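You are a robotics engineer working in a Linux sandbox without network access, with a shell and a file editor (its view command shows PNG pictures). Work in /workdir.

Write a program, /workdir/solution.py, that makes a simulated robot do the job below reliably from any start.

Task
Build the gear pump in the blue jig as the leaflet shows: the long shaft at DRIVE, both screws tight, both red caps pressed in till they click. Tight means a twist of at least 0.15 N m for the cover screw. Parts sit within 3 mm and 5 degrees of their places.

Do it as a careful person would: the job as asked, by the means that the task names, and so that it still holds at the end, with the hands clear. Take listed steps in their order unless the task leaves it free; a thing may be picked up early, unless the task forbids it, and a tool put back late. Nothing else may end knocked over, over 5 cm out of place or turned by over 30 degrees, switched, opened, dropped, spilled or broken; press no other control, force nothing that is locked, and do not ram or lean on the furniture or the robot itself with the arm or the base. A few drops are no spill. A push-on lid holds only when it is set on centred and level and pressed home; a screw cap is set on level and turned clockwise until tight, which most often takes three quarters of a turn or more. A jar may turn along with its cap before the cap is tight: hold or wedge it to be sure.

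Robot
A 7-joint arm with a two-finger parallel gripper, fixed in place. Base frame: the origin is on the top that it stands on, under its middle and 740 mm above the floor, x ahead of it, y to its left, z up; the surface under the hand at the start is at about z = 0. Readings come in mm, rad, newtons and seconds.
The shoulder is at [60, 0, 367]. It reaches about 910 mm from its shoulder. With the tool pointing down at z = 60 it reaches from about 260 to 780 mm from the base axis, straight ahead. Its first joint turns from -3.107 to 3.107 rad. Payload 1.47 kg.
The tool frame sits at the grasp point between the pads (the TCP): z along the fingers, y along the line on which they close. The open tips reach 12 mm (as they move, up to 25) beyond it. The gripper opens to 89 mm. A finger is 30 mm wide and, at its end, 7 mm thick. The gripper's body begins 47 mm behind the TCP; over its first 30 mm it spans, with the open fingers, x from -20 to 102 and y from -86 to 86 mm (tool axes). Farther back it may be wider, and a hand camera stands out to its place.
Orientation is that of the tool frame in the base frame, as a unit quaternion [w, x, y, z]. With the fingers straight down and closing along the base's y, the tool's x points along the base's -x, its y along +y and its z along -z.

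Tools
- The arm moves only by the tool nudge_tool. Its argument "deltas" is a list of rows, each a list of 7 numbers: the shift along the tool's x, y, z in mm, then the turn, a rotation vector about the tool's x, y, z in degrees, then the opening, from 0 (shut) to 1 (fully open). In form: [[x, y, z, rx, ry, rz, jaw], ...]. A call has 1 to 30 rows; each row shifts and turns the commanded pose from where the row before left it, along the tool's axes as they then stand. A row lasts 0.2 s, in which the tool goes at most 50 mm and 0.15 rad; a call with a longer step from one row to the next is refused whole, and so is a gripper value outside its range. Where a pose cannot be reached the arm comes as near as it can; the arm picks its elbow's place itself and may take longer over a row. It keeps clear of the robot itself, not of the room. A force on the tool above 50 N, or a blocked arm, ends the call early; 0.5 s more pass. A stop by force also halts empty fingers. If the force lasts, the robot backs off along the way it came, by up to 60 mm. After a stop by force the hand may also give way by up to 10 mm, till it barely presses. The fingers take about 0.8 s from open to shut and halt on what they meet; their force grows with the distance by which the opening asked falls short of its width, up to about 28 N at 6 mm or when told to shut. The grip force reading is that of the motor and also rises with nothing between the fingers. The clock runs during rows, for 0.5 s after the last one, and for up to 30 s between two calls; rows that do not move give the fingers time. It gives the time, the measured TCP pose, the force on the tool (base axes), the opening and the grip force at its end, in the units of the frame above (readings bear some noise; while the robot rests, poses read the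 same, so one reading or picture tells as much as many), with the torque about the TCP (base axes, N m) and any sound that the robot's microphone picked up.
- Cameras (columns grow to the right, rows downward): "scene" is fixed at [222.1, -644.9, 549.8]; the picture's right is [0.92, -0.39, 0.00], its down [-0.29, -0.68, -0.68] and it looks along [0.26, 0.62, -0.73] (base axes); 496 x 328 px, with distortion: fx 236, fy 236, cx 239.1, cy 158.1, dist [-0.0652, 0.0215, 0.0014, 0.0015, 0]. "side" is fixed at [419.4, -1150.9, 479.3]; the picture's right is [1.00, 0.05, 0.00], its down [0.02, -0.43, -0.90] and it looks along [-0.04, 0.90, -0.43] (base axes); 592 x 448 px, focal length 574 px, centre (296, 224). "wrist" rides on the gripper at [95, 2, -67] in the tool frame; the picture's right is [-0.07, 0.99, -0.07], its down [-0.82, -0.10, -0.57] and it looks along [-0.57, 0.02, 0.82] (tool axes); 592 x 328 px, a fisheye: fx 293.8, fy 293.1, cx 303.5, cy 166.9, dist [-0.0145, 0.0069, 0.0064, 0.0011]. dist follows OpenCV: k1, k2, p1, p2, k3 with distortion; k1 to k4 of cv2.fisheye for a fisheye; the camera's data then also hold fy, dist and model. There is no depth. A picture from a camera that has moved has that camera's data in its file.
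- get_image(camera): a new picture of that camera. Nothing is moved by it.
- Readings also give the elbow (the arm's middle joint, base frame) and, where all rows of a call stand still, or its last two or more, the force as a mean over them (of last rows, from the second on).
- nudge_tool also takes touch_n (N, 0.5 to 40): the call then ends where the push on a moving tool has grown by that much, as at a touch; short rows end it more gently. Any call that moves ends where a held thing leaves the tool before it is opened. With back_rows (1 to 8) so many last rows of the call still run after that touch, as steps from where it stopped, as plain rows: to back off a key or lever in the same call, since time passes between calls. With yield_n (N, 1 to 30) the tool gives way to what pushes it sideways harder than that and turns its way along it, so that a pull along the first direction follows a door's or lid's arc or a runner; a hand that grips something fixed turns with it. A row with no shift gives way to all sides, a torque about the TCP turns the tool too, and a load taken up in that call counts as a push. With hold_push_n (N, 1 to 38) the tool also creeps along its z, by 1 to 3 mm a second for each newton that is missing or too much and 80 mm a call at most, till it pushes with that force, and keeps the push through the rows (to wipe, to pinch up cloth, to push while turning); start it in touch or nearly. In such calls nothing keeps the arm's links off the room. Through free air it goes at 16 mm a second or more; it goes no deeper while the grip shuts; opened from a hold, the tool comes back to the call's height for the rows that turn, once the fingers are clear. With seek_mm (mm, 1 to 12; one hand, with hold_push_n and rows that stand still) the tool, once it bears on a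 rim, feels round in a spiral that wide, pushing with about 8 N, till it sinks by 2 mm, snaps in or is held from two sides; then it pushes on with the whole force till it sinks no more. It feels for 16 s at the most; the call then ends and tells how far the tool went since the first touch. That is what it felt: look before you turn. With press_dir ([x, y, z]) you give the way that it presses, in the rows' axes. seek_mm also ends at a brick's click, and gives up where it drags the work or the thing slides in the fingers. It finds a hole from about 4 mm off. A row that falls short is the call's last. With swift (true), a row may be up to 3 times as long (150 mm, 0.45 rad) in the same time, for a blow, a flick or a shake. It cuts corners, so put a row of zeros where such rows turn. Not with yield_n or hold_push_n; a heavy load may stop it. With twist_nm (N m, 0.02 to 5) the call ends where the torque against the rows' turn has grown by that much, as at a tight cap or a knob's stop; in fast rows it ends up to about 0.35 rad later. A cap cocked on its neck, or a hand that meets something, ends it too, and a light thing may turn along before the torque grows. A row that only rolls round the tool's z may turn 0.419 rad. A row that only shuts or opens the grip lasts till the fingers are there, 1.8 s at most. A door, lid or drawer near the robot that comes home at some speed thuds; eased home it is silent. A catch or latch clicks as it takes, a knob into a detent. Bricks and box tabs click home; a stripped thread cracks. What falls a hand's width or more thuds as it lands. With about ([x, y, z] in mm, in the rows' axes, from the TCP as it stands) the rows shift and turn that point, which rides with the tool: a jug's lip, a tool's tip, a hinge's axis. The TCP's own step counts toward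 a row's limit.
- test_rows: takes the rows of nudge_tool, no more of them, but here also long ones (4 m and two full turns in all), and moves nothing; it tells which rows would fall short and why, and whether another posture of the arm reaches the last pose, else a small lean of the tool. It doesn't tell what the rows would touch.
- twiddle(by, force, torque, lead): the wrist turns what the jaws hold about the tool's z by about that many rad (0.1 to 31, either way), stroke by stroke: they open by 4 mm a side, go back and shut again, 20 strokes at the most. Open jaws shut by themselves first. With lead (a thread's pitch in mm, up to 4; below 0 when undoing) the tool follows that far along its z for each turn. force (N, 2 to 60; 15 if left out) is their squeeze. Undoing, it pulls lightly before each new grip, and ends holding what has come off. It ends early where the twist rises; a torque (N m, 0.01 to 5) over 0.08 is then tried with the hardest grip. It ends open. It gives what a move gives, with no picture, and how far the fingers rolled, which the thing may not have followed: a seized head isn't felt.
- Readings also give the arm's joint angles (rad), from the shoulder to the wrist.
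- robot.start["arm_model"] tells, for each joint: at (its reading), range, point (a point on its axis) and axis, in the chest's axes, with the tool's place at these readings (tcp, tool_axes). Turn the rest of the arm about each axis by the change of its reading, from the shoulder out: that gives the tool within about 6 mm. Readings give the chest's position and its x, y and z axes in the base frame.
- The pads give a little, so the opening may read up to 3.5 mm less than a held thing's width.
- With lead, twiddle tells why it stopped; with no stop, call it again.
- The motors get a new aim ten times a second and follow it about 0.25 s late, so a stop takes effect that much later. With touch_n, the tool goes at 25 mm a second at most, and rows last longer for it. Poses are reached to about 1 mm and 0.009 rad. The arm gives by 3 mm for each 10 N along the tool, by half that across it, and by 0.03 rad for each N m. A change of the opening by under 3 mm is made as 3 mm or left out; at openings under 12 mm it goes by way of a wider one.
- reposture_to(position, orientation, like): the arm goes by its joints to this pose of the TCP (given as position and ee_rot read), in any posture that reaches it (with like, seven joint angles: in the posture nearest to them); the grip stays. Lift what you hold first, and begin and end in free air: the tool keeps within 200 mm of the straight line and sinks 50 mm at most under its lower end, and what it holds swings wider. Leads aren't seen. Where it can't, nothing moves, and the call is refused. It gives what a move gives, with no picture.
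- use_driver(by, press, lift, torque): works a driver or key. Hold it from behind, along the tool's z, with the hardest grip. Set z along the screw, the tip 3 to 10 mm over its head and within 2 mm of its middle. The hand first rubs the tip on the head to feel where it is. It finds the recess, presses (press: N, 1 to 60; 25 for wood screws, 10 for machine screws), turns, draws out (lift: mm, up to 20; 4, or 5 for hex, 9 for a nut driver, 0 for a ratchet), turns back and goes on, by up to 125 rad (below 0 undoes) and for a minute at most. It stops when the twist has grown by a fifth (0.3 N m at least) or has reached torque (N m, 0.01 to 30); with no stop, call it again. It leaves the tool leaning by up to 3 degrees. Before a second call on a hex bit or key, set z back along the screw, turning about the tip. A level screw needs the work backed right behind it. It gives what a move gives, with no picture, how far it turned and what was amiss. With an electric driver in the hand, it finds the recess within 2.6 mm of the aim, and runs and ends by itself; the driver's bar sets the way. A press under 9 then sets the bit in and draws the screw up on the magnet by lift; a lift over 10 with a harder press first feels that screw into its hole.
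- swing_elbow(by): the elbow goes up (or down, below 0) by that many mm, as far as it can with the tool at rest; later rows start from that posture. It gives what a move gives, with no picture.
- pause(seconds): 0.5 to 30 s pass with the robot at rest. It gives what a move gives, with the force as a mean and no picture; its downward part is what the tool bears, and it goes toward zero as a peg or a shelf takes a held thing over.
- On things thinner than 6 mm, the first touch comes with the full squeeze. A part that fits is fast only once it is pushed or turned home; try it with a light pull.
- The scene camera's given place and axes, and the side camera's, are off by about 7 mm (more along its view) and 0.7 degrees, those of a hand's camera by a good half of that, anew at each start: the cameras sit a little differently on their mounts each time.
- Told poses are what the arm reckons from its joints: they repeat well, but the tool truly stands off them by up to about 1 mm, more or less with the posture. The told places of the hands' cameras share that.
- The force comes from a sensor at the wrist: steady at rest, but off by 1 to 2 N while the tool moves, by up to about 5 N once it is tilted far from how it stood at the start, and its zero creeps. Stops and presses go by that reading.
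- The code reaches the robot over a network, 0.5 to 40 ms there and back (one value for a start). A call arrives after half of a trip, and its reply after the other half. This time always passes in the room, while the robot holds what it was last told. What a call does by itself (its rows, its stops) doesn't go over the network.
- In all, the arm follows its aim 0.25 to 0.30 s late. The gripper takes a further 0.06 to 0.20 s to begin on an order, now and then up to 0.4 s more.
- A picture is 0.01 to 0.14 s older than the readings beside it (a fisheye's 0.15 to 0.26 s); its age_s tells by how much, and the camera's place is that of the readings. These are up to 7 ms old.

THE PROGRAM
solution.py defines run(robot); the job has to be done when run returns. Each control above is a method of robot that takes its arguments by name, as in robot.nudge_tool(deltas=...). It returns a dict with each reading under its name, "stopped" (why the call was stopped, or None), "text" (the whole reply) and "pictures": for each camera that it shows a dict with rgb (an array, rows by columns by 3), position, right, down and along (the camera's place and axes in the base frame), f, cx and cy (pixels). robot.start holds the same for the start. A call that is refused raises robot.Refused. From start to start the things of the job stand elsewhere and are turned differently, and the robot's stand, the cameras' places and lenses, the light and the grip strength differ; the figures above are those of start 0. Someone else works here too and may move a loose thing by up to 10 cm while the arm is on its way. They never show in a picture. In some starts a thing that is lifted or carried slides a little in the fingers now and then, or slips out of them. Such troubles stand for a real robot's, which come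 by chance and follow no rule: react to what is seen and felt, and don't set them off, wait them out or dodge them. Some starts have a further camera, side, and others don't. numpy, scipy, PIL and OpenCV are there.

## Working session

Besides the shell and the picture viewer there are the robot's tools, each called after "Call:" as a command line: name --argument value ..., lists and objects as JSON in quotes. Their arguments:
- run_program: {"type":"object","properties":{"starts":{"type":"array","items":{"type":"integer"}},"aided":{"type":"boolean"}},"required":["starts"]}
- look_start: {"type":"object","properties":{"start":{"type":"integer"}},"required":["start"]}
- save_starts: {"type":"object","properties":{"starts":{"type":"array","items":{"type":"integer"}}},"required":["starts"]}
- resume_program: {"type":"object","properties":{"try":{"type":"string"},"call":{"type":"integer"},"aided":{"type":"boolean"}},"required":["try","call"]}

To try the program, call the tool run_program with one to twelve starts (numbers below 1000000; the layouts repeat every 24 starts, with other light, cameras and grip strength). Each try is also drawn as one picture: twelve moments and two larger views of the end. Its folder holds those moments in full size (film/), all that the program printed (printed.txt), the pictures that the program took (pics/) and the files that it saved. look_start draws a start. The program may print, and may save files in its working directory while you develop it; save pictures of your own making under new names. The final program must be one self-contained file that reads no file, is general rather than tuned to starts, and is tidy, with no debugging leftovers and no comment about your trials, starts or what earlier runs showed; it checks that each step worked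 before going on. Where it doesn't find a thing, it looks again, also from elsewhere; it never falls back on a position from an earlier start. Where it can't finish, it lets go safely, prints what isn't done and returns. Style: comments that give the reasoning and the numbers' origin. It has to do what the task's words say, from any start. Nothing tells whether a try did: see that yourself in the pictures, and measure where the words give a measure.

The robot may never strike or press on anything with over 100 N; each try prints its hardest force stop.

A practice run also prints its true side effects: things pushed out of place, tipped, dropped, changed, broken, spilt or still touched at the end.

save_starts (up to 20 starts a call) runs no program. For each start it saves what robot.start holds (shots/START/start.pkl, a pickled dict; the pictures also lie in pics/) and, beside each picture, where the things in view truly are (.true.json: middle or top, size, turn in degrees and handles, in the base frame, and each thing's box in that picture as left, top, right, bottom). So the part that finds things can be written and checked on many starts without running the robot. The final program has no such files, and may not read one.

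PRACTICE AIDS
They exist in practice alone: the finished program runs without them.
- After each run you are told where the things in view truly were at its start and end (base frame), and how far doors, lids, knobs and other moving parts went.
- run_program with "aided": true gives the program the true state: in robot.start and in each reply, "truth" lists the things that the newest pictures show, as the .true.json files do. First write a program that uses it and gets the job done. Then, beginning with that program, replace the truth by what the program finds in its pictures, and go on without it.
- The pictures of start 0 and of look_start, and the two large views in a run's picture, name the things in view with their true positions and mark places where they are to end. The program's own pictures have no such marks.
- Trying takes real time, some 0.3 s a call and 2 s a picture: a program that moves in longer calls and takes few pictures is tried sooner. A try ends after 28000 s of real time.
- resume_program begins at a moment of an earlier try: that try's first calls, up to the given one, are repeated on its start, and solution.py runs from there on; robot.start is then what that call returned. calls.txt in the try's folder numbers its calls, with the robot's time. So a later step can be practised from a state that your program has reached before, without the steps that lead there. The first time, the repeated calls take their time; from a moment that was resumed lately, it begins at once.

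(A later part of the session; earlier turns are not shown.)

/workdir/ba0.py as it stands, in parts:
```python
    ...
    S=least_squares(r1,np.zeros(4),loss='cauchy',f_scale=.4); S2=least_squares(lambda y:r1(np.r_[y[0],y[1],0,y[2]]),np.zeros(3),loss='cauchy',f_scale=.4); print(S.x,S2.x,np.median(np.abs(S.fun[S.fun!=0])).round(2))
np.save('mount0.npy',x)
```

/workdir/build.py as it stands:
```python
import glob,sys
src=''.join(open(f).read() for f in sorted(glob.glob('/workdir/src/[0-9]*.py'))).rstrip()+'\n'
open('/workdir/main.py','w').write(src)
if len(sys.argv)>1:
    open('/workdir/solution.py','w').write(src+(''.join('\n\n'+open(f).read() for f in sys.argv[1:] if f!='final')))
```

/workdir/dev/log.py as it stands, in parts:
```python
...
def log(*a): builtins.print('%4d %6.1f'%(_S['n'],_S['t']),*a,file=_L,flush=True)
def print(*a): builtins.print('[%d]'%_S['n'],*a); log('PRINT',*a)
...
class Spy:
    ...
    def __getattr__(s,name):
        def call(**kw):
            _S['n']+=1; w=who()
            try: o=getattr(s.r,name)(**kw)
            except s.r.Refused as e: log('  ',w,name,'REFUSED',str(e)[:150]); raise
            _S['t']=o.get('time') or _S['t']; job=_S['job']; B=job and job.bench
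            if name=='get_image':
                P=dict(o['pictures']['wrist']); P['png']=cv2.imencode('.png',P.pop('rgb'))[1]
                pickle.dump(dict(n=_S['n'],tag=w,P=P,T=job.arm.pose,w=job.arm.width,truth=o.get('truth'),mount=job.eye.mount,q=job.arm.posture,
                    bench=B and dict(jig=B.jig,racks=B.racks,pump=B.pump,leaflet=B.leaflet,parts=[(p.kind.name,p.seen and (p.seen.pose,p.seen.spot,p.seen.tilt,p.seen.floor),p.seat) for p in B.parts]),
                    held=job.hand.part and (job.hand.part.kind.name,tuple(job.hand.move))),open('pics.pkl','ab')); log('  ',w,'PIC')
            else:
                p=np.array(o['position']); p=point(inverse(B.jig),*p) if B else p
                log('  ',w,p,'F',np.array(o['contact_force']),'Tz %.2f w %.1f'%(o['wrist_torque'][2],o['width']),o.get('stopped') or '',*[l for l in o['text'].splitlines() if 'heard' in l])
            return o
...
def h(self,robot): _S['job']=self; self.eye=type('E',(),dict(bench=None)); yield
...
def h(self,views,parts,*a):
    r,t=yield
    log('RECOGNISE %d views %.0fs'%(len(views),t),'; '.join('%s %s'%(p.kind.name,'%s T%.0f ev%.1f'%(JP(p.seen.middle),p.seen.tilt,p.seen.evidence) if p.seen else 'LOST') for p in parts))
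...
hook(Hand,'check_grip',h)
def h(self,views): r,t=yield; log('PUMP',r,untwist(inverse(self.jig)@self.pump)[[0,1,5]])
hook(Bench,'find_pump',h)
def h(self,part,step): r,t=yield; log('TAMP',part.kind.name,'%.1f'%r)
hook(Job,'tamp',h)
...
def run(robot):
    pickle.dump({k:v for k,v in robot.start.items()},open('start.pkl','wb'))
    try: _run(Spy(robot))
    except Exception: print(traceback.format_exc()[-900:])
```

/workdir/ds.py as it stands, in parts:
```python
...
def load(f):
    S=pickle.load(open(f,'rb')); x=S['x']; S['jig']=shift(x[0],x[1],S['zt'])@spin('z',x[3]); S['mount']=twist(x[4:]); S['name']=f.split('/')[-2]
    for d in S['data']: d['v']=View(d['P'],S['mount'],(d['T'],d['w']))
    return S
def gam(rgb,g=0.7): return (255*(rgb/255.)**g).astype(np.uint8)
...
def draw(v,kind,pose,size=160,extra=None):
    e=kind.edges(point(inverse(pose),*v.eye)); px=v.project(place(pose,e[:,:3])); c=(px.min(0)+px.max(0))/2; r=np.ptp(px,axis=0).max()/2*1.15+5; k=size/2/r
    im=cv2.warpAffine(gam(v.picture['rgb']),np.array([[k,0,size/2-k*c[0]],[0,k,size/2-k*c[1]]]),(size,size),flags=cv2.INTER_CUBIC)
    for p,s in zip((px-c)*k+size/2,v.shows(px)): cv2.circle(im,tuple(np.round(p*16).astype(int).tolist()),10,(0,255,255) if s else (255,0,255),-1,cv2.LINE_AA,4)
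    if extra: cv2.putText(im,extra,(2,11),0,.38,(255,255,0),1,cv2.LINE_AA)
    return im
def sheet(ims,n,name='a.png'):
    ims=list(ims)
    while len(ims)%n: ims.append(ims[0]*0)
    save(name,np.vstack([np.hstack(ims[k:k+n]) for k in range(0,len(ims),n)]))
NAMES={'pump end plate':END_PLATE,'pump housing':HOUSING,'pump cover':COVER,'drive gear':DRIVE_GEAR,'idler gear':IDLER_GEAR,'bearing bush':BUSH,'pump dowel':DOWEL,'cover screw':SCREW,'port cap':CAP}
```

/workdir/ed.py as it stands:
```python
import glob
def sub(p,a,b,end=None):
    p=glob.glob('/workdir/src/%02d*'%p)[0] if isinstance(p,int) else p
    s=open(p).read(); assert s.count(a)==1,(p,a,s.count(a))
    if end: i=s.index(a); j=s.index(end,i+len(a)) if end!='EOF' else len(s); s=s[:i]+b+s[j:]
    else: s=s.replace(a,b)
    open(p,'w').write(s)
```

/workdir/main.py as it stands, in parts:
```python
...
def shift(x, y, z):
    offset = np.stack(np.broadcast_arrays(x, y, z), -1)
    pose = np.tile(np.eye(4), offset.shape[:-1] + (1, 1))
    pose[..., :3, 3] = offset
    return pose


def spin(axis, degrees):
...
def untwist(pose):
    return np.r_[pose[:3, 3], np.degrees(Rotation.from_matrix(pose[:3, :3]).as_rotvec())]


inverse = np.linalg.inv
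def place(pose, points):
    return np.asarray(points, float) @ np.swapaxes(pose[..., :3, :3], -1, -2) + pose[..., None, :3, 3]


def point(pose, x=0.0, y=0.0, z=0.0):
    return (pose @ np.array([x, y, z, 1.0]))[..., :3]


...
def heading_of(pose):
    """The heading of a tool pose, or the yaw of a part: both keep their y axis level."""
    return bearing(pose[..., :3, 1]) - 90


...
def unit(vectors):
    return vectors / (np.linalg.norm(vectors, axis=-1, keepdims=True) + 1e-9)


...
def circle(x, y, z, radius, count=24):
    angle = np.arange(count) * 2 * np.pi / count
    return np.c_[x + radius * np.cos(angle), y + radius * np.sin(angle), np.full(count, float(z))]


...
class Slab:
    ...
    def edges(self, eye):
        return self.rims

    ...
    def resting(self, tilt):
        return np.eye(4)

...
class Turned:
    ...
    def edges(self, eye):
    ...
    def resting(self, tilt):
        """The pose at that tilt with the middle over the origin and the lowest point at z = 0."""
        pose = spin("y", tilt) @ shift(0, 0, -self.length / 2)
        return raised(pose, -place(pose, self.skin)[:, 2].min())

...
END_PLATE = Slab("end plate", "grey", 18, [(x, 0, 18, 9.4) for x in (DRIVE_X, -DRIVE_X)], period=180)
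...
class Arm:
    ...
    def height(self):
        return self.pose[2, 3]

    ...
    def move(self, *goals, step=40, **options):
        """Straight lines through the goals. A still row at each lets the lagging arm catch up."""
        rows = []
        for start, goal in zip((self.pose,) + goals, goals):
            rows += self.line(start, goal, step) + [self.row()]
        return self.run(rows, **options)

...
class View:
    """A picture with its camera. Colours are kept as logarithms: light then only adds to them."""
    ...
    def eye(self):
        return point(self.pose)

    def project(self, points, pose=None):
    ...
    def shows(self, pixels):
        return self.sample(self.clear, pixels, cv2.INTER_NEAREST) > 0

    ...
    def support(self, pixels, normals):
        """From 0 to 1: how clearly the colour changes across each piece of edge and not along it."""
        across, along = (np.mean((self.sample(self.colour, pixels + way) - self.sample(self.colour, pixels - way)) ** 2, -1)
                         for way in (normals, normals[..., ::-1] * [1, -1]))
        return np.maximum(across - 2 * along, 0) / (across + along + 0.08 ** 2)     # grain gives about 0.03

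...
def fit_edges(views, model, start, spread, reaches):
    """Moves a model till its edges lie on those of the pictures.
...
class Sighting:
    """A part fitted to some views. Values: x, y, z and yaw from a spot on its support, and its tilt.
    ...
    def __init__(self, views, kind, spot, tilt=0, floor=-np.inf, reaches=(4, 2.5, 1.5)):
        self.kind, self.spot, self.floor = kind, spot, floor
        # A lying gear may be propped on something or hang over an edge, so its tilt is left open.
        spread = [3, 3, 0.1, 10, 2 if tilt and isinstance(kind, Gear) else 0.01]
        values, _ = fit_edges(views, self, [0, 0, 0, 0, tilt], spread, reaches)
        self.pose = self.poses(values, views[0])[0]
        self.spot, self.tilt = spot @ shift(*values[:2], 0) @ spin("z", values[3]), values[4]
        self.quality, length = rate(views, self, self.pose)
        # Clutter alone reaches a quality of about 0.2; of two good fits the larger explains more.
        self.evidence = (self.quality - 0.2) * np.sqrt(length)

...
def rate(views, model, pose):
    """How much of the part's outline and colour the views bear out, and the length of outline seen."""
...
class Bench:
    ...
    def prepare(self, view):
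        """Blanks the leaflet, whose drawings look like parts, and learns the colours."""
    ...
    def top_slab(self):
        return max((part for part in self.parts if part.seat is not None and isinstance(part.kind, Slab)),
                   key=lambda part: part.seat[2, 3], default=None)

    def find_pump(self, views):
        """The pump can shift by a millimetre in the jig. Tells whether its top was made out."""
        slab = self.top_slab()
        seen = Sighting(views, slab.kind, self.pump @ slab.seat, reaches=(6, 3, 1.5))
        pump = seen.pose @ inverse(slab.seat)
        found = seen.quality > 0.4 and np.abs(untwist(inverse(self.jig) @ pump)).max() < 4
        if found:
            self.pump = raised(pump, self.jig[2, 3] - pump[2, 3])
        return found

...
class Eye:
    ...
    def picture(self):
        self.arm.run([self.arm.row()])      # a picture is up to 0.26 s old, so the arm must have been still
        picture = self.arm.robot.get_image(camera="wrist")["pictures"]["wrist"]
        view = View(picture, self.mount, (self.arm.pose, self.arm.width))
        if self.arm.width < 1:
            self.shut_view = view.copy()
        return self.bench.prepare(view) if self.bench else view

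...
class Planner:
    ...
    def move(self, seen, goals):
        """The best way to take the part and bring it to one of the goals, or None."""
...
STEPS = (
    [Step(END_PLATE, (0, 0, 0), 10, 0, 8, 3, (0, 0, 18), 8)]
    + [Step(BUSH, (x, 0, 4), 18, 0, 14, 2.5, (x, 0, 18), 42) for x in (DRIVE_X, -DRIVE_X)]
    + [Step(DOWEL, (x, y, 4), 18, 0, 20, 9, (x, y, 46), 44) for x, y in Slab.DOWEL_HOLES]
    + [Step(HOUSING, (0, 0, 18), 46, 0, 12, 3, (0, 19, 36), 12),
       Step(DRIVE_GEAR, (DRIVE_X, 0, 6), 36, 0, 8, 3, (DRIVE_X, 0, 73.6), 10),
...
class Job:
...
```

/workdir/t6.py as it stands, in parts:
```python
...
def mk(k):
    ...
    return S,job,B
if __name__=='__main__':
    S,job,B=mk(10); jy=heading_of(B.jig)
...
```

```bash
cd /workdir && python3 - <<'E'
from ed import sub
sub('dev/log.py',"tuple(job.hand.move))","tuple(job.hand.move)[:-1]+(job.hand.move.step and STEPS.index(job.hand.move.step),))")
sub('dev/log.py',"print(traceback.format_exc()[-900:])","print(''.join(l for l in traceback.format_exc().splitlines(True) if '^^' not in l and '~~' not in l)[-700:])")
E
cat > rl.py <<'E'
from ds import *
import sys,time
KINDS={k.name:k for k in NAMES.values()}
def pics(run):
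    f=open(glob.glob('/workdir/runs/%s/pics.pkl'%run)[0],'rb'); out={}
    while True:
        try: d=pickle.load(f)
        except Exception: break
        out[d['n']]=d
    return out
def bench(d):
    b=d['bench']; B=Bench(b['jig'],b['leaflet']); B.racks,B.pump=b['racks'],b['pump']
    for p,(n,s,seat) in zip(B.parts,b['parts']):
        p.seat=seat
        if s:
            p.seen=Sighting.__new__(Sighting); p.seen.kind=p.kind; p.seen.pose,p.seen.spot,p.seen.tilt,p.seen.floor=s; p.where=p.seen.middle
    return B
def view(d,B=None):
    P=dict(d['P'],rgb=cv2.imdecode(d['P']['png'],1)); v=View(P,d['mount'],(d['T'],d['w']))
    return (B or bench(d)).prepare(v) if d['bench'] else v
def job_at(run,d):
    class R: pass
    r=R(); r.start=pickle.load(open(glob.glob('/workdir/runs/%s/start.pkl'%run)[0],'rb')); job=Job(r)
    job.eye.bench=bench(d); job.eye.mount=d['mount']; job.arm.pose=d['T']; job.arm.posture=d['q']; job.arm.width=d['w']; return job
def overlay(d,k=1):
    v=view(d); im=cv2.resize(gam(v.picture['rgb']),None,fx=k,fy=k,interpolation=cv2.INTER_CUBIC)
    if d['bench']:
        B=bench(d); L=[(p.kind,p.seen.pose if p.seen else B.pump@p.seat) for p in B.parts if p.seen or (p.seat is not None and (p is B.top_slab() or p.seat[2,3]+p.kind.length>=B.top_slab().seat[2,3]+17))]
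        if d['held']: L.append((KINDS[d['held'][0]],d['T']@inverse(d['held'][1][1])))
        for kind,pose in L:
            e=kind.edges(point(inverse(pose),*v.eye)); px=v.project(place(pose,e[:,:3]))
            for p,s in zip((px+.5)*k-.5,v.shows(px)): cv2.circle(im,tuple(np.round(p*16).astype(int).tolist()),7,(0,255,255) if s else (255,0,255),-1,cv2.LINE_AA,4)
    cv2.putText(im,str(d['n']),(2,14),0,.5,(255,255,0),1); return im
if __name__=='__main__':
    D=pics(sys.argv[1]); ns=[int(n) for n in sys.argv[2:]]
    sheet([overlay(D[n],2 if len(ns)==1 else 1) for n in ns],min(2,len(ns)))
E
cat > t8.py <<'E'
from rl import *
D=pics('021*'); print(untwist(D[83]['bench']['jig']),untwist(D[83]['mount']))
B=bench(D[93]); p=B.parts[0]
s=Sighting([view(D[83]),view(D[87])],END_PLATE,p.seen.spot)
sheet([draw(view(D[n]),END_PLATE,q,380) for q in (p.seen.pose,p.seen.spot) for n in (83,87,93)],3)
E
python3 t8.py
```

```text
[ 340.1  -328.24   10.24    0.      0.    -46.45] [-1.89 -0.24 -0.58 -0.14 -0.07  0.03]
```

View /workdir/v/a.png

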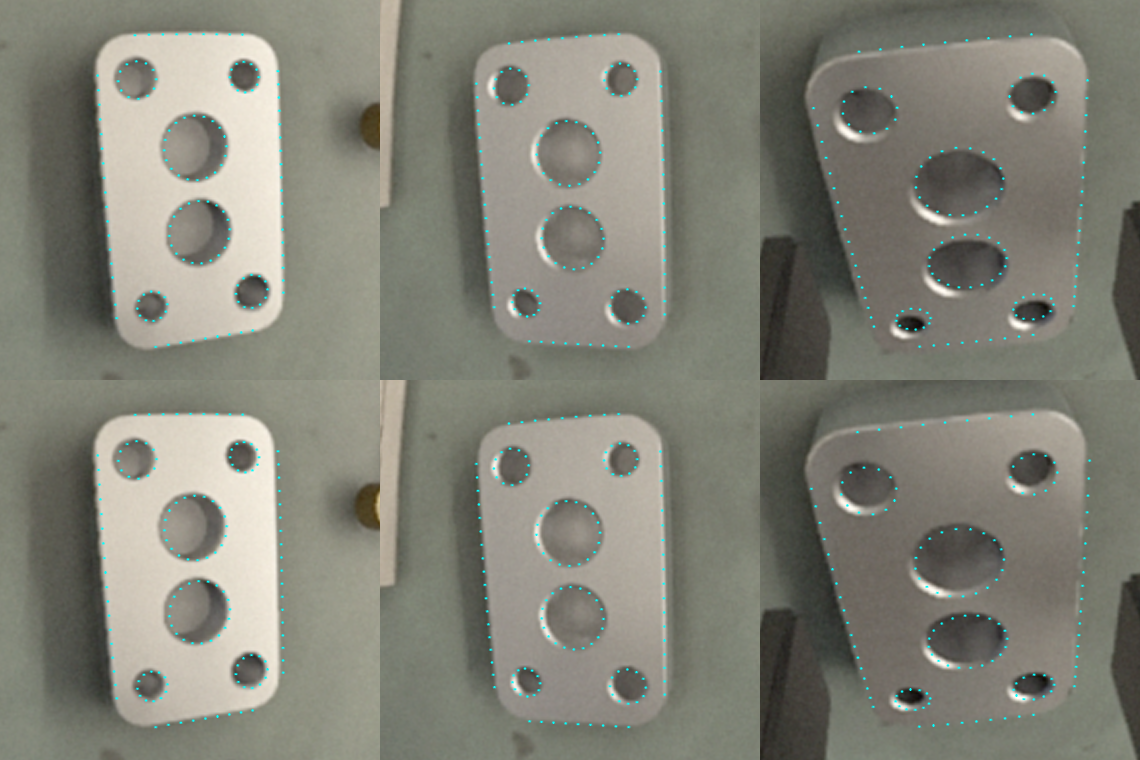

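```bash
cd /workdir && cat > t8.py <<'E'
from rl import *
print(np.load('mount0.npy'))
D=pics('021*'); d=D[83]; B=bench(D[93])
V=[view(D[n]) for n in (11,15,19,23,27)]
x=np.r_[point(B.jig),heading_of(B.jig),untwist(d['mount'])]
class One(JigModel):
    @staticmethod
    def poses(values,view): return B.jig@shift(*values[:3])@spin('z',values[3]), view.told@d['mount']
for n in (4,11,15,19,23,27,31,43):
    print(n,*fit_edges([view(D[n])],One(),np.zeros(4),[20]*4,(3,2,1.5)),D[n]['q'])
p=B.parts[0]
class P1:
    def poses(s,values,view): return shift(*values[:2],0)@p.seen.spot@spin('z',values[2]), view.pose
    def edges(s,pose,view): return END_PLATE.rims
for n in (48,71,83,87,93,98,102,106):
    v=view(D[n]); print(n,*fit_edges([v],P1(),np.zeros(3),[20]*3,(5,3,2,1.5)),D[n]['q'],untwist(inverse(D[n]['T'])@v.told),point(p.seen.spot)-v.eye)
E
python3 t8.py
```

```text
[ 340.19 -328.15    9.53  -46.46   -1.14    0.05    0.25    0.01    0.3    -0.02   75.45   45.05   65.86   35.92    4.32  -12.53  -36.19    5.56    7.51]
4 [-1.02 -0.4   1.72 -0.  ] 0.9028148651123047 [-0.84 -0.5  -0.02  2.69 -0.02  0.61  0.02]
11 [0.09 0.04 1.09 0.05] 0.9518555402755737 [-0.95  0.29 -0.04  2.33  0.32  0.59 -2.14]
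15 [ 0.09  0.1  -0.08  0.02] 0.730749249458313 [-1.16 -0.04 -0.06  2.76  1.36  0.48 -2.3 ]
19 [-0.25  0.31 -0.39  0.08] 0.9114111065864563 [-0.95  0.12  0.06  2.66  1.11  0.23 -1.06]
23 [-0.02  0.05 -0.25 -0.04] 0.9883471727371216 [-0.88  0.34 -0.04  2.24  0.15  0.69  0.54]
27 [-0.23 -0.32  0.81  0.  ] 0.9039059281349182 [-0.63  0.38 -0.05  2.17 -0.3   0.75  2.35]
31 [-0.04  0.41  1.08  0.19] 0.8658414483070374 [-0.73  0.06 -0.07  2.71 -0.08 -0.13  0.07]
43 [0.44 0.15 2.04 0.1 ] 0.9840439558029175 [-0.91  0.33  0.    2.09 -0.58  0.96  2.26]
48 [ 0.38 -0.24 -0.08] 0.98591548204422 [-1.01 -0.56  0.1   3.07  0.94  0.63 -1.91] [ 95.35   2.75 -66.8  -29.97 -25.36  92.18] [  28.85    7.55 -285.75]
71 [ 0.14 -0.92 -0.1 ] 1.0 [-0.83  0.   -0.08  2.75 -2.21 -0.62  0.7 ] [ 95.39   2.64 -67.   -29.96 -25.36  92.21] [ -12.73 -130.87 -285.54]
83 [ 1.12  0.41 -0.07] 0.7112675905227661 [ 0.22  0.29  0.03  2.82  1.64 -0.41 -0.93] [ 94.83   2.51 -66.98 -29.82 -25.4   92.26] [ -45.18  -35.1  -178.77]
87 [ 0.06 -0.87 -0.1 ] 0.8085388541221619 [-1.14  0.28 -0.09  2.84 -1.62 -0.42  0.93] [ 94.69   2.38 -66.94 -29.84 -25.33  92.15] [   4.22   54.08 -179.25]
93 [ 1.35 -0.14 -0.37] 0.6877754330635071 [-0.49  0.31 -0.    2.75  0.01  0.09  0.04] [ 94.94   2.17 -66.88 -29.89 -25.42  92.2 ] [ -81.8    50.33 -115.66]
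98 [ 1.1   0.27 -0.17] 0.7042253613471985 [ 0.26  0.3  -0.    2.82  1.66 -0.39 -0.93] [ 95.1    2.41 -66.8  -29.93 -25.42  92.12] [ -44.69  -35.1  -177.56]
102 [ 0.27 -0.92 -0.22] 0.8105727434158325 [-1.18  0.29 -0.06  2.85 -1.57 -0.41  0.88] [ 94.96   2.53 -67.01 -29.84 -25.36  92.24] [   4.22   53.79 -178.05]
106 [ 1.27 -0.38 -0.13] 0.6895285844802856 [-0.5   0.3   0.    2.75 -0.    0.08  0.06] [ 94.7    2.13 -66.98 -29.92 -25.3   92.26] [ -80.7    50.64 -116.16]
```

```bash
cd /workdir && python3 - <<'E'
from ed import sub
sub(5,'''        self.pose = self.poses(values, views[0])[0]
''','''        self.fitted = self.poses(values, views[0])[0]
        self.quality, length = rate(views, self, self.fitted)
        # Each view is off by up to a millimetre, which the fit takes up as a false height.
        # So the part is slid along the line of sight, back onto its support.
        ray = sum(unit(point(self.fitted, z=kind.length / 2) - view.eye) for view in views) @ spot[:3, :3]
        self.spot = spot @ shift(*values[:3] - ray * values[2] / ray[2]) @ spin("z", values[3])
        self.tilt = values[4]
        self.pose = self.spot @ kind.resting(self.tilt)
''','        # Clutter alone')
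sub(6,"pump = seen.pose @ inverse(slab.seat)","pump = seen.fitted @ inverse(slab.seat)")
sub('dev/log.py',"def h(self,views): r,t=yield; log('PUMP',r,untwist(inverse(self.jig)@self.pump)[[0,1,5]])","""def h(self,views):
    sl=self.top_slab(); s=Sighting(views,sl.kind,self.pump@sl.seat,reaches=(6,3,1.5)); r,t=yield
    log('PUMP',r,untwist(inverse(self.jig)@s.fitted@inverse(sl.seat))[[0,1,2,5]],'slid',untwist(inverse(self.jig)@s.pose@inverse(sl.seat))[:2],'q %.2f'%s.quality)""")
E
python3 build.py dev/log.py; rm v/bench*.pkl; (python3 -c "
from t6 import *
for k in range(12): mk(k)" > /dev/null 2>&1 &)
```

```text
(no output)
```

Call:
run_program --starts '[0]'

```text
start 0: the program ran to its end; ended at 4474 s after 3517 calls; force stops 0; side effects: none; picture: runs/022_start0/film.png
truly, at the start (base frame, mm): pump end plate middle [342.0, -153.0, 9.0], turned 149.0 degrees; pump housing middle [196.0, -393.0, 9.0], turned -89.0 degrees; drive gear middle [283.0, -495.0, 34.0], turned 156.0 degrees; idler gear middle [419.0, -570.0, 27.0], turned -46.0 degrees; pump cover middle [159.0, -193.0, 9.0], turned -30.0 degrees; bearing bush middle [317.0, -226.0, 7.0], turned 28.0 degrees; pump dowel middle [435.0, -456.0, 25.0], turned -46.0 degrees; bearing bush middle [330.0, -565.0, 7.0], turned -9.0 degrees; pump dowel middle [466.0, -488.0, 25.0], turned -46.0 degrees; cover screw middle [445.0, -400.0, 5.0], turned -140.0 degrees; cover screw middle [480.0, -621.0, 5.0], turned 113.0 degrees; port cap middle [425.0, -273.0, 8.0], turned 129.0 degrees; port cap middle [525.0, -420.0, 18.0], turned -46.0 degrees; leaflet middle [598.0, -152.0, 132.0], turned -40.0 degrees; yellow hex key middle [608.0, -500.0, 62.0], turned -46.0 degrees
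truly, at the end (base frame, mm): pump end plate middle [340.0, -328.0, 19.0], turned 133.0 degrees; pump housing middle [340.0, -328.0, 37.0], turned -46.0 degrees; drive gear middle [331.0, -319.0, 50.0], turned -155.0 degrees; idler gear middle [349.0, -337.0, 37.0], turned 115.0 degrees; pump cover middle [340.0, -328.0, 55.0], turned -46.0 degrees; bearing bush middle [331.0, -319.0, 21.0], turned 62.0 degrees; pump dowel middle [306.0, -315.0, 35.0], turned -57.0 degrees; bearing bush middle [349.0, -337.0, 21.0], turned 4.0 degrees; pump dowel middle [374.0, -341.0, 35.0], turned -47.0 degrees; cover screw middle [351.0, -363.0, 46.0], turned -128.0 degrees; cover screw middle [480.0, -621.0, 5.0], turned 113.0 degrees; port cap middle [425.0, -273.0, 8.0], turned 129.0 degrees; port cap middle [525.0, -420.0, 18.0], turned -46.0 degrees; yellow hex key middle [608.0, -500.0, 62.0], turned -46.0 degrees; leaflet middle [598.0, -152.0, 132.0], turned -40.0 degrees
[211] dowel: it does not seem to be where it was
[267] dowel: it does not seem to be where it was
[581] idler gear: it hangs 12.2 mm above its seat
[605] idler gear: the part slipped out of the fingers
[1090] screw: it does not come tight
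[1439] screw: it does not come tight
[1788] screw: it does not come tight
[2132] screw: it does not come tight
[2475] screw: it does not come tight
[2823] screw: it does not come tight
[3171] screw: it does not come tight
[3515] screw: it does not come tight
[3515] Stopped: screw: no success in 8 attempts. Not done: screw, screw, cap, cap.
```

```bash
cd /workdir && cat > ev <<'E'
#!/bin/bash
# events of a run: ev RUN [from to]
awk -v a=${2:-0} -v b=${3:-99999} '$1>=a&&$1<=b&&$3~/^[A-Z]/' runs/$1/log.txt | sed -E 's/  +/ /g; s/\[ /[/g; s/ \]/]/g; s/ top in tool//' | cut -c1-${W:-150}
E
cat > lg <<'E'
#!/bin/bash
awk -v a=$2 -v b=$3 '$1>=a&&$1<=b' runs/$1/log.txt | grep -v "picture \[" | sed -E 's/  +/ /g; s/\[ /[/g; s/ \]/]/g; s/\/move//; s/\/visit//;s/insert\/lower/L/' | cut -c1-${W:-150}
E
chmod +x ev lg; ./ev '022*' 0 1100
```

```text
 79 97.5 RECOGNISE 13 views 18s end plate [-125.4 121.3 -1.] T0 ev13.2; housing [-52.4 -148.5 -1.] T0 ev13.6; cover [-223.3 -38.1 -2.] T0 ev14.4; driv
 87 127.5 RECOGNISE 2 views 0s end plate [-124.9 122.5 -1.] T0 ev13.9
 87 127.5 MOVE end plate 0s seat=(0, 0, 0) pick h-165 l0 place h180 l0 w54.0 open64.0 short-0.0 [-0. 0. 8.1] [0. 0. 0.]
 98 141.4 GRIP end plate tip moved [0. 1. 1.1] rot [0. 0.1 0.] q 0.60
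 103 147.1 LOWERED end plate calls 5 off [0.2 0.5 1. -0.3 0.2 -0.4]
 108 154.2 TAMP end plate -0.5
 111 156.7 PUMP True [0.5 0.3 -1.8 0.4] slid [0.6 0.3] q 0.88
 119 164.4 RECOGNISE 2 views 0s bush [-88.9 53.3 -3.] T0 ev6.4
 119 164.4 MOVE bush 1s seat=(-12.5, 0, 4) pick h145 l0 place h179 l0 w18.0 open28.0 short8.5 [-0. -0. 18.] [-12. 0.2 4.]
 131 178.7 GRIP bush tip moved [0.2 -0. 0.5] rot [-0. -1.1 0.] q 0.64
 131 178.7 PUMP True [1.2 -0. -0.4 0.3] slid [1.5 -0.] q 0.79
 138 186.6 LOWERED bush calls 7 off [-0.5 -0.1 -1. -0.1 -0.5 0.1]
 150 200.8 TAMP bush -0.2
 153 203.3 PUMP True [0.2 0.3 -1.1 0.2] slid [0.3 0.3] q 0.85
 162 211.9 RECOGNISE 2 views 0s bush [164.7 -172. -3.] T0 ev7.0
 162 211.9 MOVE bush 0s seat=(12.5, 0, 4) pick h161 l0 place h176 l0 w18.0 open28.0 short8.5 [-0. 0. 18.] [12.7 0.3 4.]
 174 224.6 GRIP bush tip moved [-0.3 0.4 0.7] rot [-0. -2.9 0.] q 0.68
 174 224.6 PUMP True [1.2 -0. 0.1 -0.4] slid [1.2 -0.] q 0.76
 182 233.2 LOWERED bush calls 8 off [-0.7 0.2 -0. 0.3 -0.4 0.4]
 194 247.5 TAMP bush -0.6
 197 250.0 PUMP True [-0.2 0.2 -1.1 0.2] slid [-0.1 0.2] q 0.88
 205 257.8 RECOGNISE 2 views 1s dowel [158.9 -20.4 15.] T0 ev2.4; dowel [203.4 -20.4 15.] T0 ev2.7; screw [125.3 24.7 -4.2] T85 ev6.9
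 205 257.8 MOVE dowel 1s seat=(-33, -16, 4) pick h180 l0 place h170 l0 w10.0 open20.0 short-0.0 [-0. 0. 2.8] [-33.1 -16. 4.]
 211 264.4 PRINT dowel: it does not seem to be where it was
 219 272.3 RECOGNISE 2 views 1s dowel [159. -20.5 15.] T0 ev3.1; dowel [203.2 -20.7 15.] T0 ev2.6; screw [125.1 24.6 -4.2] T85 ev6.9
 219 272.3 MOVE dowel 1s seat=(-33, -16, 4) pick h180 l0 place h170 l0 w10.0 open20.0 short-0.0 [-0. 0. 2.8] [-33.1 -16. 4.]
 233 287.8 GRIP dowel tip moved [0. 0. 0.] rot [0. -0. 0.] q 0.00
 233 287.8 PUMP True [1. -0.4 0.4 0.3] slid [0.8 -0.3] q 0.88
 246 302.1 LOWERED dowel calls 13 off [-1.2 0.4 -0.5 0.1 -0.3 0.1]
 251 309.4 TAMP dowel 0.1
 254 311.9 PUMP True [-0.1 0.2 -1.2 0.2] slid [0. 0.2] q 0.87
 262 319.4 RECOGNISE 2 views 0s dowel [202.9 -20.7 15.] T0 ev2.8
 262 319.4 MOVE dowel 1s seat=(33, 16, 4) pick h180 l0 place h-180 l0 w10.0 open20.0 short-0.0 [-0. 0. 2.8] [32.9 16.3 4.]
 267 324.5 PRINT dowel: it does not seem to be where it was
 275 332.1 RECOGNISE 2 views 0s dowel [202.8 -20.5 15.] T0 ev2.5
 275 332.1 MOVE dowel 1s seat=(33, 16, 4) pick h180 l0 place h-180 l0 w10.0 open20.0 short-0.0 [-0. 0. 2.8] [32.9 16.3 4.]
 289 347.1 GRIP dowel tip moved [0. 0. 0.] rot [0. -0. -0.] q 0.10
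 289 347.1 PUMP True [0.6 -0.4 -0. 0.4] slid [0.6 -0.4] q 0.78
 301 360.9 LOWERED dowel calls 12 off [0.5 -0.8 -5.1 -0.5 -0.5 0.1]
 312 374.9 TAMP dowel -0.7
 316 378.1 PUMP True [0.4 0.2 -1.7 -0.] slid [0.5 0.2] q 0.83
 324 387.7 RECOGNISE 2 views 0s housing [-52.2 -149.6 -1.] T0 ev13.9
 324 387.7 MOVE housing 0s seat=(0, 0, 18) pick h137 l0 place h180 l0 w54.0 open64.0 short-0.0 [-0. 0. 8.1] [0.4 0.2 18.]
 337 403.7 GRIP housing tip moved [-0. 0.6 0.6] rot [0. -0.9 -0.] q 0.77
 340 408.7 LOWERED housing calls 3 off [-0.6 0.2 0.5 -0.2 -0.3 -0.4]
 345 416.2 TAMP housing -0.3
 348 418.7 PUMP True [-0.2 0.1 -1. 0.2] slid [-0.1 0.1] q 0.76
 356 426.6 RECOGNISE 2 views 3s drive gear [81.8 -157.7 23.8] T-0 ev6.1
 356 426.6 MOVE drive gear 1s seat=(-12.5, 0, 6) pick h157 l-0 place h-151 l0 w12.0 open22.0 short-0.0 [-0. 0. -9.1] [-12.7 0. 6.]
 368 444.8 GRIP drive gear tip moved [1.1 0.2 2.1] rot [-0.1 3.1 -1.9] q 0.62
 368 444.8 PUMP True [-0.3 0.2 -0.9 0.3] slid [0.1 0.5] q 0.71
 373 451.9 LOWERED drive gear calls 5 off [0.7 0.2 0.7 0.2 0.3 -0.1]
 379 460.8 TAMP drive gear 0.0
 383 464.2 PUMP True [-0.1 -0. -0.3 0.2] slid [-0.1 -0.] q 0.75
 392 472.9 RECOGNISE 2 views 1s idler gear [229.7 -111. 16.8] T-0 ev7.0
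 392 472.9 MOVE idler gear 1s seat=(12.5, 0, 6) pick h171 l-0 place h-28 l0 w12.0 open22.0 short-0.0 [10. -0. 16.9] [12.4 0. 6.]
 403 487.4 GRIP idler gear tip moved [4.5 -0.2 0.6] rot [-0. 6.9 -0.3] q 0.58
 403 487.4 PUMP True [-0.2 -0.2 -1.6 -0.1] slid [-0.8 0.1] q 0.70
 581 680.3 PRINT idler gear: it hangs 12.2 mm above its seat
 586 687.2 GRIP idler gear tip moved [-9.1 -0.2 -0.8] rot [0. -14.4 -1.4] q 0.48
 598 701.8 RECOGNISE 2 views 2s idler gear [-0.8 -119.8 10.8] T-0 ev6.3
 598 701.8 MOVE idler gear 1s seat=(12.5, 0, 6) pick h156 l0 place h-28 l0 w12.0 open22.0 short-0.0 [10. 0. 16.9] [12.3 -0.3 6.]
 605 712.4 PRINT idler gear: the part slipped out of the fingers
 613 721.7 RECOGNISE 2 views 2s idler gear LOST
 628 738.0 RECOGNISE 4 views 3s idler gear [-0.9 -119.2 10.8] T-0 ev5.3
 628 738.0 RECOGNISE 4 views 0s 
 628 738.0 RECOGNISE 4 views 0s 
 628 738.0 RECOGNISE 4 views 0s 
 628 738.0 RECOGNISE 4 views 0s 
 628 738.0 RECOGNISE 4 views 0s 
 628 738.0 RECOGNISE 4 views 0s 
 636 750.7 RECOGNISE 2 views 2s idler gear [-0.7 -119.7 10.8] T-0 ev6.7
 636 750.7 MOVE idler gear 1s seat=(12.5, 0, 6) pick h159 l0 place h-28 l0 w12.0 open22.0 short-0.0 [10. 0. 16.9] [12.3 -0.3 6.]
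 650 770.2 GRIP idler gear tip moved [3. 0.4 0.3] rot [-0. 4.2 -0.1] q 0.57
 650 770.2 PUMP True [1.2 -0.9 -1.2 0.2] slid [0.8 -0.6] q 0.68
 662 785.2 LOWERED idler gear calls 12 off [1.1 0. 0. -0.1 0.4 -0.1]
 669 797.7 TAMP idler gear -0.5
 673 801.1 PUMP True [0.7 -0.8 -0.6 0.5] slid [0.7 -0.8] q 0.75
 681 813.4 RECOGNISE 2 views 1s cover [-222.5 -37.1 -2.] T0 ev15.9
 681 813.4 MOVE cover 0s seat=(0, 0, 36) pick h-164 l7 place h-180 l7 w54.0 open64.0 short-0.0 [-1.2 -0. 12.] [0.7 -0.8 36.]
 695 830.6 GRIP cover tip moved [-0.2 0.5 1.] rot [-0. -0.7 -0.] q 0.84
 700 838.1 LOWERED cover calls 5 off [0. 0.1 0.4 0.1 -0. 0.2]
 706 848.4 TAMP cover -0.5
 710 851.6 PUMP True [1. -0.6 -0.3 0.5] slid [1. -0.7] q 0.78
 719 860.9 RECOGNISE 2 views 1s screw [125.5 25. -4.2] T85 ev6.7
 719 860.9 MOVE screw 0s seat=(33, -16, 12) pick h-167 l1 place h-90 l-84 w13.0 open18.0 short16.0 [12. -0. 18.5] [34.2 -16.4 17.]
 734 881.1 GRIP screw tip moved [0.1 0.1 0.] rot [-0. 0.1 0.] q 0.73
 734 881.1 PUMP True [0.1 -1.1 -0.9 0.1] slid [0.3 -1.6] q 0.57
 739 887.4 LOWERED screw calls 5 off [0. 0.2 0.7 -0.1 0. -0.1]
 746 899.7 TAMP screw 4.4
1090 1326.7 PRINT screw: it does not come tight
1095 1334.3 TAMP screw -0.6
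```

```bash
cd /workdir && ls -l --time-style=full-iso runs/021_start0 runs/022_start0 solution.py v/bench*.pkl | cut -c24-120; tail -3 runs/022_start0/calls.txt | cut -c1-200; ./lg '022*' 393 440
```

```text
t 106011 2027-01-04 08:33:27.270504129 +0000 solution.py
t   7692 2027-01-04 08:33:43.605859888 +0000 v/bench0.pkl
t   7129 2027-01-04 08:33:59.282642186 +0000 v/bench1.pkl
t   7692 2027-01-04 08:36:41.218113315 +0000 v/bench10.pkl
t   7692 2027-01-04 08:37:04.437095035 +0000 v/bench11.pkl
t   7119 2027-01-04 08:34:14.958885892 +0000 v/bench2.pkl
t   7702 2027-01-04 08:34:28.584102429 +0000 v/bench3.pkl
t   7712 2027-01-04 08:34:45.374258572 +0000 v/bench4.pkl
t   7119 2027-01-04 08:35:01.378956242 +0000 v/bench5.pkl
t   7702 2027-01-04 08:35:17.870036844 +0000 v/bench6.pkl
t   7702 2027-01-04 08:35:32.640099692 +0000 v/bench7.pkl
t   7702 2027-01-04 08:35:55.814656737 +0000 v/bench8.pkl
t   7712 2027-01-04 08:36:18.986756831 +0000 v/bench9.pkl



t    2404 1970-01-01 00:00:00.000000000 +0000 calls.txt
t    4096 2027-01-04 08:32:41.756106993 +0000 film
t 1501198 1970-01-01 00:00:00.000000000 +0000 film.png
t   11627 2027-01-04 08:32:19.640107937 +0000 log.txt
t    4096 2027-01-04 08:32:19.625559405 +0000 pics
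t 7606201 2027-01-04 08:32:19.640107937 +0000 pics.pkl
t     959 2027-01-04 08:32:19.640107937 +0000 printed.txt
t  105316 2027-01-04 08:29:51.309427333 +0000 solution.py
t 1869514 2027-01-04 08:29:52.320114231 +0000 start.pkl



t    85964 1970-01-01 00:00:00.000000000 +0000 calls.txt
t     4096 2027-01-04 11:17:32.015684470 +0000 film
t  1457559 1970-01-01 00:00:00.000000000 +0000 film.png
t   328257 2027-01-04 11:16:36.392817021 +0000 log.txt
t    12288 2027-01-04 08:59:35.428824953 +0000 pics
t 25152882 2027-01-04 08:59:35.444038054 +0000 pics.pkl
t      581 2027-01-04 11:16:35.319986191 +0000 printed.txt
t   106011 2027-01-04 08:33:42.026520341 +0000 solution.py
t  1869514 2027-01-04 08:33:42.908986390 +0000 start.pkl
3514 4471.9 s nudge_tool
3515 4473.2 s nudge_tool
3516 4474.5 s nudge_tool
 393 475.8 take/travel [220.1 -109.4 79.6] F [0.2 0.3 0.1] Tz -0.02 w 0.0 
 394 476.7 take/travel [220.1 -109.6 79.6] F [0.4 0.2 0.] Tz -0.02 w 22.0 
 396 477.4 take/check_still_there/picture PIC
 397 479.4 take/feel [219.8 -109.2 54.2] F [0.4 0.5 0.8] Tz -0.02 w 22.0 
 398 480.5 take/jaws [219.8 -109.2 54.2] F [0.2 0.1 0.7] Tz -0.02 w 12.0 
 399 482.1 take [219.3 -109.1 79.8] F [0.3 0. -0.9] Tz -0.02 w 12.0 
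 400 485.8 insert/travel [21. -4.8 132.1] F [0.3 0.4 -0.4] Tz -0.03 w 12.0 
 401 486.7 insert/travel [21.6 -4.7 131.3] F [0.3 -0.3 -0.3] Tz -0.03 w 12.0 
 403 487.4 insert/picture PIC
 403 487.4 GRIP idler gear tip moved [4.5 -0.2 0.6] rot [-0. 6.9 -0.3] q 0.58
 403 487.4 PUMP True [-0.2 -0.2 -1.6 -0.1] slid [-0.8 0.1] q 0.70
 404 488.5 L [18.4 -4.3 131.5] F [0.2 -0.1 -0.7] Tz -0.03 w 12.0 
 405 490.6 L/feel [18.9 -3.9 99.1] F [0.4 -0.1 -0.3] Tz -0.04 w 12.0 
 406 492.7 L/feel [19.7 -3.9 81.7] F [0.1 0.5 0.5] Tz -0.03 w 12.0 stopped in row 8: the force on the tool changed by as much as was asked; the comman
 407 493.8 L/press/ease [17.6 -3.1 80.6] F [0.6 1.3 5.2] Tz -0.05 w 12.0 
 408 495.0 L/press/ease [17.5 -2.4 79.9] F [-1. 2.6 6.5] Tz -0.04 w 12.0 
 409 496.1 L/press/ease [17.3 -2.1 79.5] F [-0.9 2.6 5.9] Tz -0.02 w 12.0 
 410 497.2 L/press/ease [17.5 -2.2 79.3] F [-1.2 4.5 8.] Tz -0.02 w 12.0 
 411 498.3 L/press/ease [17.6 -2.4 79.3] F [1.2 1.6 0.9] Tz -0.03 w 12.0 
 412 499.3 L [17.2 -2.9 81.6] F [0. -0.2 -0.5] Tz -0.03 w 12.0 
 413 500.2 L [19.4 -2.9 82.2] F [0.5 -0.3 -0.6] Tz -0.04 w 12.0 
 414 501.1 L/feel [19.1 -2.3 80.7] F [-0.2 0.2 0.5] Tz -0.03 w 12.0 stopped in row 2: the force on the tool changed by as much as was asked; the comma
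 415 502.3 L/press/ease [17.7 -2.4 79.7] F [0.8 0.9 4.9] Tz -0.04 w 12.0 
 416 503.4 L/press/ease [17.6 -2.1 79.6] F [-1.4 2.1 7.4] Tz -0.04 w 12.0 
 417 504.5 L/press/ease [17.4 -2.1 79.6] F [-2.1 1. 1.4] Tz -0.02 w 12.0 
 418 505.4 L [18.7 -1.6 82.8] F [0.1 0. -0.6] Tz -0.03 w 12.0 
 419 506.6 L [18.3 -4.7 81.9] F [0.5 -0.5 -0.7] Tz -0.03 w 12.0 
 420 507.5 L/feel [18.1 -4.3 80.9] F [0.6 0.1 0.3] Tz -0.03 w 12.0 stopped in row 2: the force on the tool changed by as much as was asked; the comman
 421 508.7 L/press/ease [18. -4. 80.5] F [0.3 1.5 6.3] Tz -0.04 w 12.0 
 422 509.8 L/press/ease [15.8 -2.5 78.8] F [1.6 1.3 1.4] Tz -0.04 w 12.0 
 423 510.9 L/press/ease [16.2 -2.2 78.] F [0.4 3.5 6.9] Tz -0.02 w 12.0 
 424 512.0 L/press/ease [16. -2. 77.8] F [0. 4.7 8.7] Tz -0.04 w 11.6 
 425 513.2 L/press/ease [16.1 -1.7 78.3] F [-0.2 0.3 0.3] Tz -0.03 w 11.6 
 426 514.1 L [17.2 -1.2 81.2] F [0.1 -0.3 -0.5] Tz -0.03 w 11.6 
 427 515.0 L [19.1 -3.2 80.7] F [-0.5 0.2 -0.7] Tz -0.02 w 11.6 
 428 516.0 L/feel [18.6 -3. 80.1] F [0.3 0.3 0.5] Tz -0.03 w 11.6 stopped in row 3: the force on the tool changed by as much as was asked; the command
 429 517.1 L/press/ease [18. -2.8 79.7] F [-1.4 1.4 6.5] Tz -0.02 w 11.6 
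 430 518.3 L/press/ease [17.9 -2.8 79.6] F [-1. 1.2 5.9] Tz -0.03 w 11.6 
 431 519.4 L/press/ease [17.6 -2.7 79.4] F [0.2 0.9 0.1] Tz -0.03 w 11.6 
 432 520.3 L [17.5 -2.8 82.3] F [0.3 0.2 -0.8] Tz -0.03 w 11.6 
 433 521.2 L [18.2 -4.7 81.7] F [0.3 -0.3 -0.4] Tz -0.03 w 11.6 
 434 522.3 L/feel [18.2 -4.3 80.3] F [1.2 0.7 1.] Tz -0.04 w 11.6 stopped in row 3: the force on the tool changed by as much as was asked; the command
 435 523.4 L/press/ease [15.7 -2.8 78.4] F [2. 1.8 2.7] Tz -0.03 w 11.6 
 436 524.6 L/press/ease [16.3 -1.9 77.7] F [0.2 3.6 6.] Tz -0.06 w 12.0 
 437 525.7 L/press/ease [15.7 -1.9 77.6] F [-0.4 4.9 8.4] Tz -0.05 w 12.0 
 438 527.0 L/press/ease [16. -1.9 77.9] F [-1.1 0.4 -0.8] Tz -0.02 w 12.0 
 439 527.9 L [17. -0.5 81.2] F [-0.2 -0.1 -0.5] Tz -0.02 w 12.0 
 440 528.8 L [18.2 -3.8 80.4] F [0.2 0.1 -0.5] Tz -0.03 w 12.0 
```

```bash
cd /workdir && ./lg '022*' 599 606;  ./lg '022*' 747 830 | grep -v jaws | cut -c1-100
```

```text
 599 706.6 take/travel [-10. -115.7 73.4] F [0.4 -0.1 0.4] Tz -0.02 w 0.0 
 600 707.6 take/travel [-10. -115.7 73.4] F [0.3 0.1 0.2] Tz -0.02 w 22.0 
 602 708.3 take/check_still_there/picture PIC
 603 710.1 take/feel [-9.8 -115.5 48.5] F [0.4 0.1 0.4] Tz -0.02 w 22.0 
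 604 711.0 take/jaws [-9.8 -115.4 48.4] F [0.5 -0.2 0.7] Tz -0.01 w 12.0 
 605 712.4 take [-10. -116.4 74.4] F [0.2 0.2 0.3] Tz -0.02 w 0.0 stopped in row 5: the held thing left the tool; the commanded pose is now the measur
 605 712.4 PRINT idler gear: the part slipped out of the fingers
 606 714.7 find/close_views/travel [-51.8 -74.1 85.] F [-0.3 -0.1 -0.4] Tz 0.00 w 0.0 
 747 901.7 secure/tighten/travel [32.6 -16.6 98.1] F [0.1 0. 0.4] Tz -0.02 w 20.0 
 748 902.6 secure/tighten/settle [33.6 -16.7 98.3] F [0.3 0.3 0.5] Tz -0.02 w 20.0 
 749 903.5 secure/tighten/settle [33.5 -16.7 99.4] F [-0.4 -0.1 0.2] Tz -0.01 w 20.0 
 750 905.5 secure/tighten/feel [33. -17.9 77.5] F [0. -0.2 0.5] Tz -0.02 w 20.0 
 751 906.6 secure/tighten [33.4 -17. 79.3] F [-0.1 -0.1 0.2] Tz -0.02 w 20.0 
 753 909.0 secure/tighten [33.3 -16.8 79.1] F [0.6 0.5 1.] Tz -0.01 w 13.2 
 755 912.0 secure/tighten [32.9 -16.7 78.7] F [0. 0. 0.2] Tz -0.02 w 20.0 
 757 914.2 secure/tighten [33.1 -16.3 78.5] F [0.8 0.3 0.] Tz -0.03 w 13.2 
 759 916.7 secure/tighten [33.2 -16.9 78.8] F [-0.3 -0.2 0.3] Tz -0.02 w 20.4 
 761 918.9 secure/tighten [33.1 -16.7 78.6] F [0.2 0.1 0.5] Tz -0.02 w 13.2 
 763 921.6 secure/tighten [33.2 -17.4 78.1] F [-0.3 -0.3 0.5] Tz -0.02 w 20.0 
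 765 923.9 secure/tighten [33.1 -16.8 77.7] F [2.8 0.4 0.2] Tz -0.01 w 12.8 
 767 926.5 secure/tighten [33.2 -17.7 78.5] F [0. -0.1 0.3] Tz -0.02 w 20.4 
 769 928.8 secure/tighten [33.4 -17. 78.3] F [1.3 1. 0.3] Tz -0.04 w 12.8 
 771 931.2 secure/tighten [32.9 -16.3 79.2] F [0.1 -0.2 0.4] Tz -0.02 w 20.0 
 773 933.5 secure/tighten [33. -16.3 79.] F [0.6 0.1 0.2] Tz -0.04 w 13.2 
 775 935.9 secure/tighten [33.4 -17.5 78.5] F [0. -0.2 0.4] Tz -0.02 w 20.8 
 777 938.2 secure/tighten [33.4 -17.2 78.2] F [1.1 0.1 0.3] Tz -0.02 w 13.2 
 779 941.0 secure/tighten [32.8 -17.3 78.4] F [-0.1 -0.3 0.4] Tz -0.02 w 20.0 
 781 943.3 secure/tighten [32.9 -16.5 78.] F [0.8 0.4 0.5] Tz -0.03 w 13.2 
 783 945.9 secure/tighten [33.2 -17.2 78.9] F [0.2 -0.3 0.3] Tz -0.02 w 20.4 
 785 948.1 secure/tighten [33.3 -16.8 78.8] F [0.9 1.2 1.1] Tz -0.03 w 13.2 
 787 950.6 secure/tighten [33. -17.1 79.1] F [-0.3 -0.2 0.4] Tz -0.03 w 20.0 
 789 952.8 secure/tighten [33.2 -16.6 79.] F [0.5 0.6 0.5] Tz -0.03 w 13.2 
 791 955.5 secure/tighten [33.4 -17.1 78.7] F [-0.3 0.1 0.1] Tz -0.02 w 20.8 
 793 957.7 secure/tighten [33.2 -16.9 78.8] F [0.6 -0.4 0.4] Tz -0.04 w 13.2 
 795 960.4 secure/tighten [33.1 -17.2 78.8] F [0.1 0. 0.6] Tz -0.02 w 20.0 
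 797 962.6 secure/tighten [33. -16.8 78.5] F [0.2 0.1 0.9] Tz -0.03 w 13.2 
 799 965.6 secure/tighten [33.4 -17.4 78.9] F [0. 0.1 0.4] Tz -0.02 w 20.8 
 801 967.8 secure/tighten [33.2 -17.2 78.8] F [1.1 0.1 -0.1] Tz -0.03 w 13.2 
 803 970.7 secure/tighten [33.6 -17.4 78.4] F [-0.4 0.1 0.7] Tz -0.02 w 20.0 
 805 972.9 secure/tighten [33.4 -17.2 78.3] F [0.4 -0.8 0.] Tz -0.04 w 13.2 
 807 975.9 secure/tighten [33.2 -16.9 78.3] F [0.1 -0.1 0.2] Tz -0.02 w 20.8 
 809 978.1 secure/tighten [33.1 -17. 78.2] F [0.1 0.4 0.2] Tz -0.03 w 13.2 
 811 980.8 secure/tighten [32.9 -16.8 78.4] F [0. 0.1 0.2] Tz -0.02 w 20.0 
 813 983.0 secure/tighten [33.1 -16.8 79.5] F [-1.3 1.2 4.4] Tz -0.02 w 13.2 
 815 985.9 secure/tighten [33.5 -16.9 78.] F [0. 0. -0.2] Tz -0.03 w 20.8 
 817 988.1 secure/tighten [33.3 -17.1 78.] F [-0.3 0. 0.5] Tz -0.04 w 13.2 
 819 991.1 secure/tighten [33.1 -17.2 78.9] F [-0.2 0.3 0.4] Tz -0.02 w 20.0 
 821 993.3 secure/tighten [33.1 -16.8 78.7] F [0.2 0.4 0.8] Tz -0.03 w 13.2 
 823 995.8 secure/tighten [33.3 -16.5 79.1] F [-0.1 -0.3 0.6] Tz -0.02 w 20.8 
 825 998.0 secure/tighten [33.1 -16.8 78.9] F [-0.3 0.1 0.4] Tz -0.02 w 13.2 
 827 1001.0 secure/tighten [33.6 -17.2 78.7] F [0.2 -0.1 0.7] Tz -0.02 w 20.0 
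 829 1003.2 secure/tighten [33.4 -17.2 78.6] F [-0.8 -0.2 0.6] Tz -0.01 w 13.2 
```

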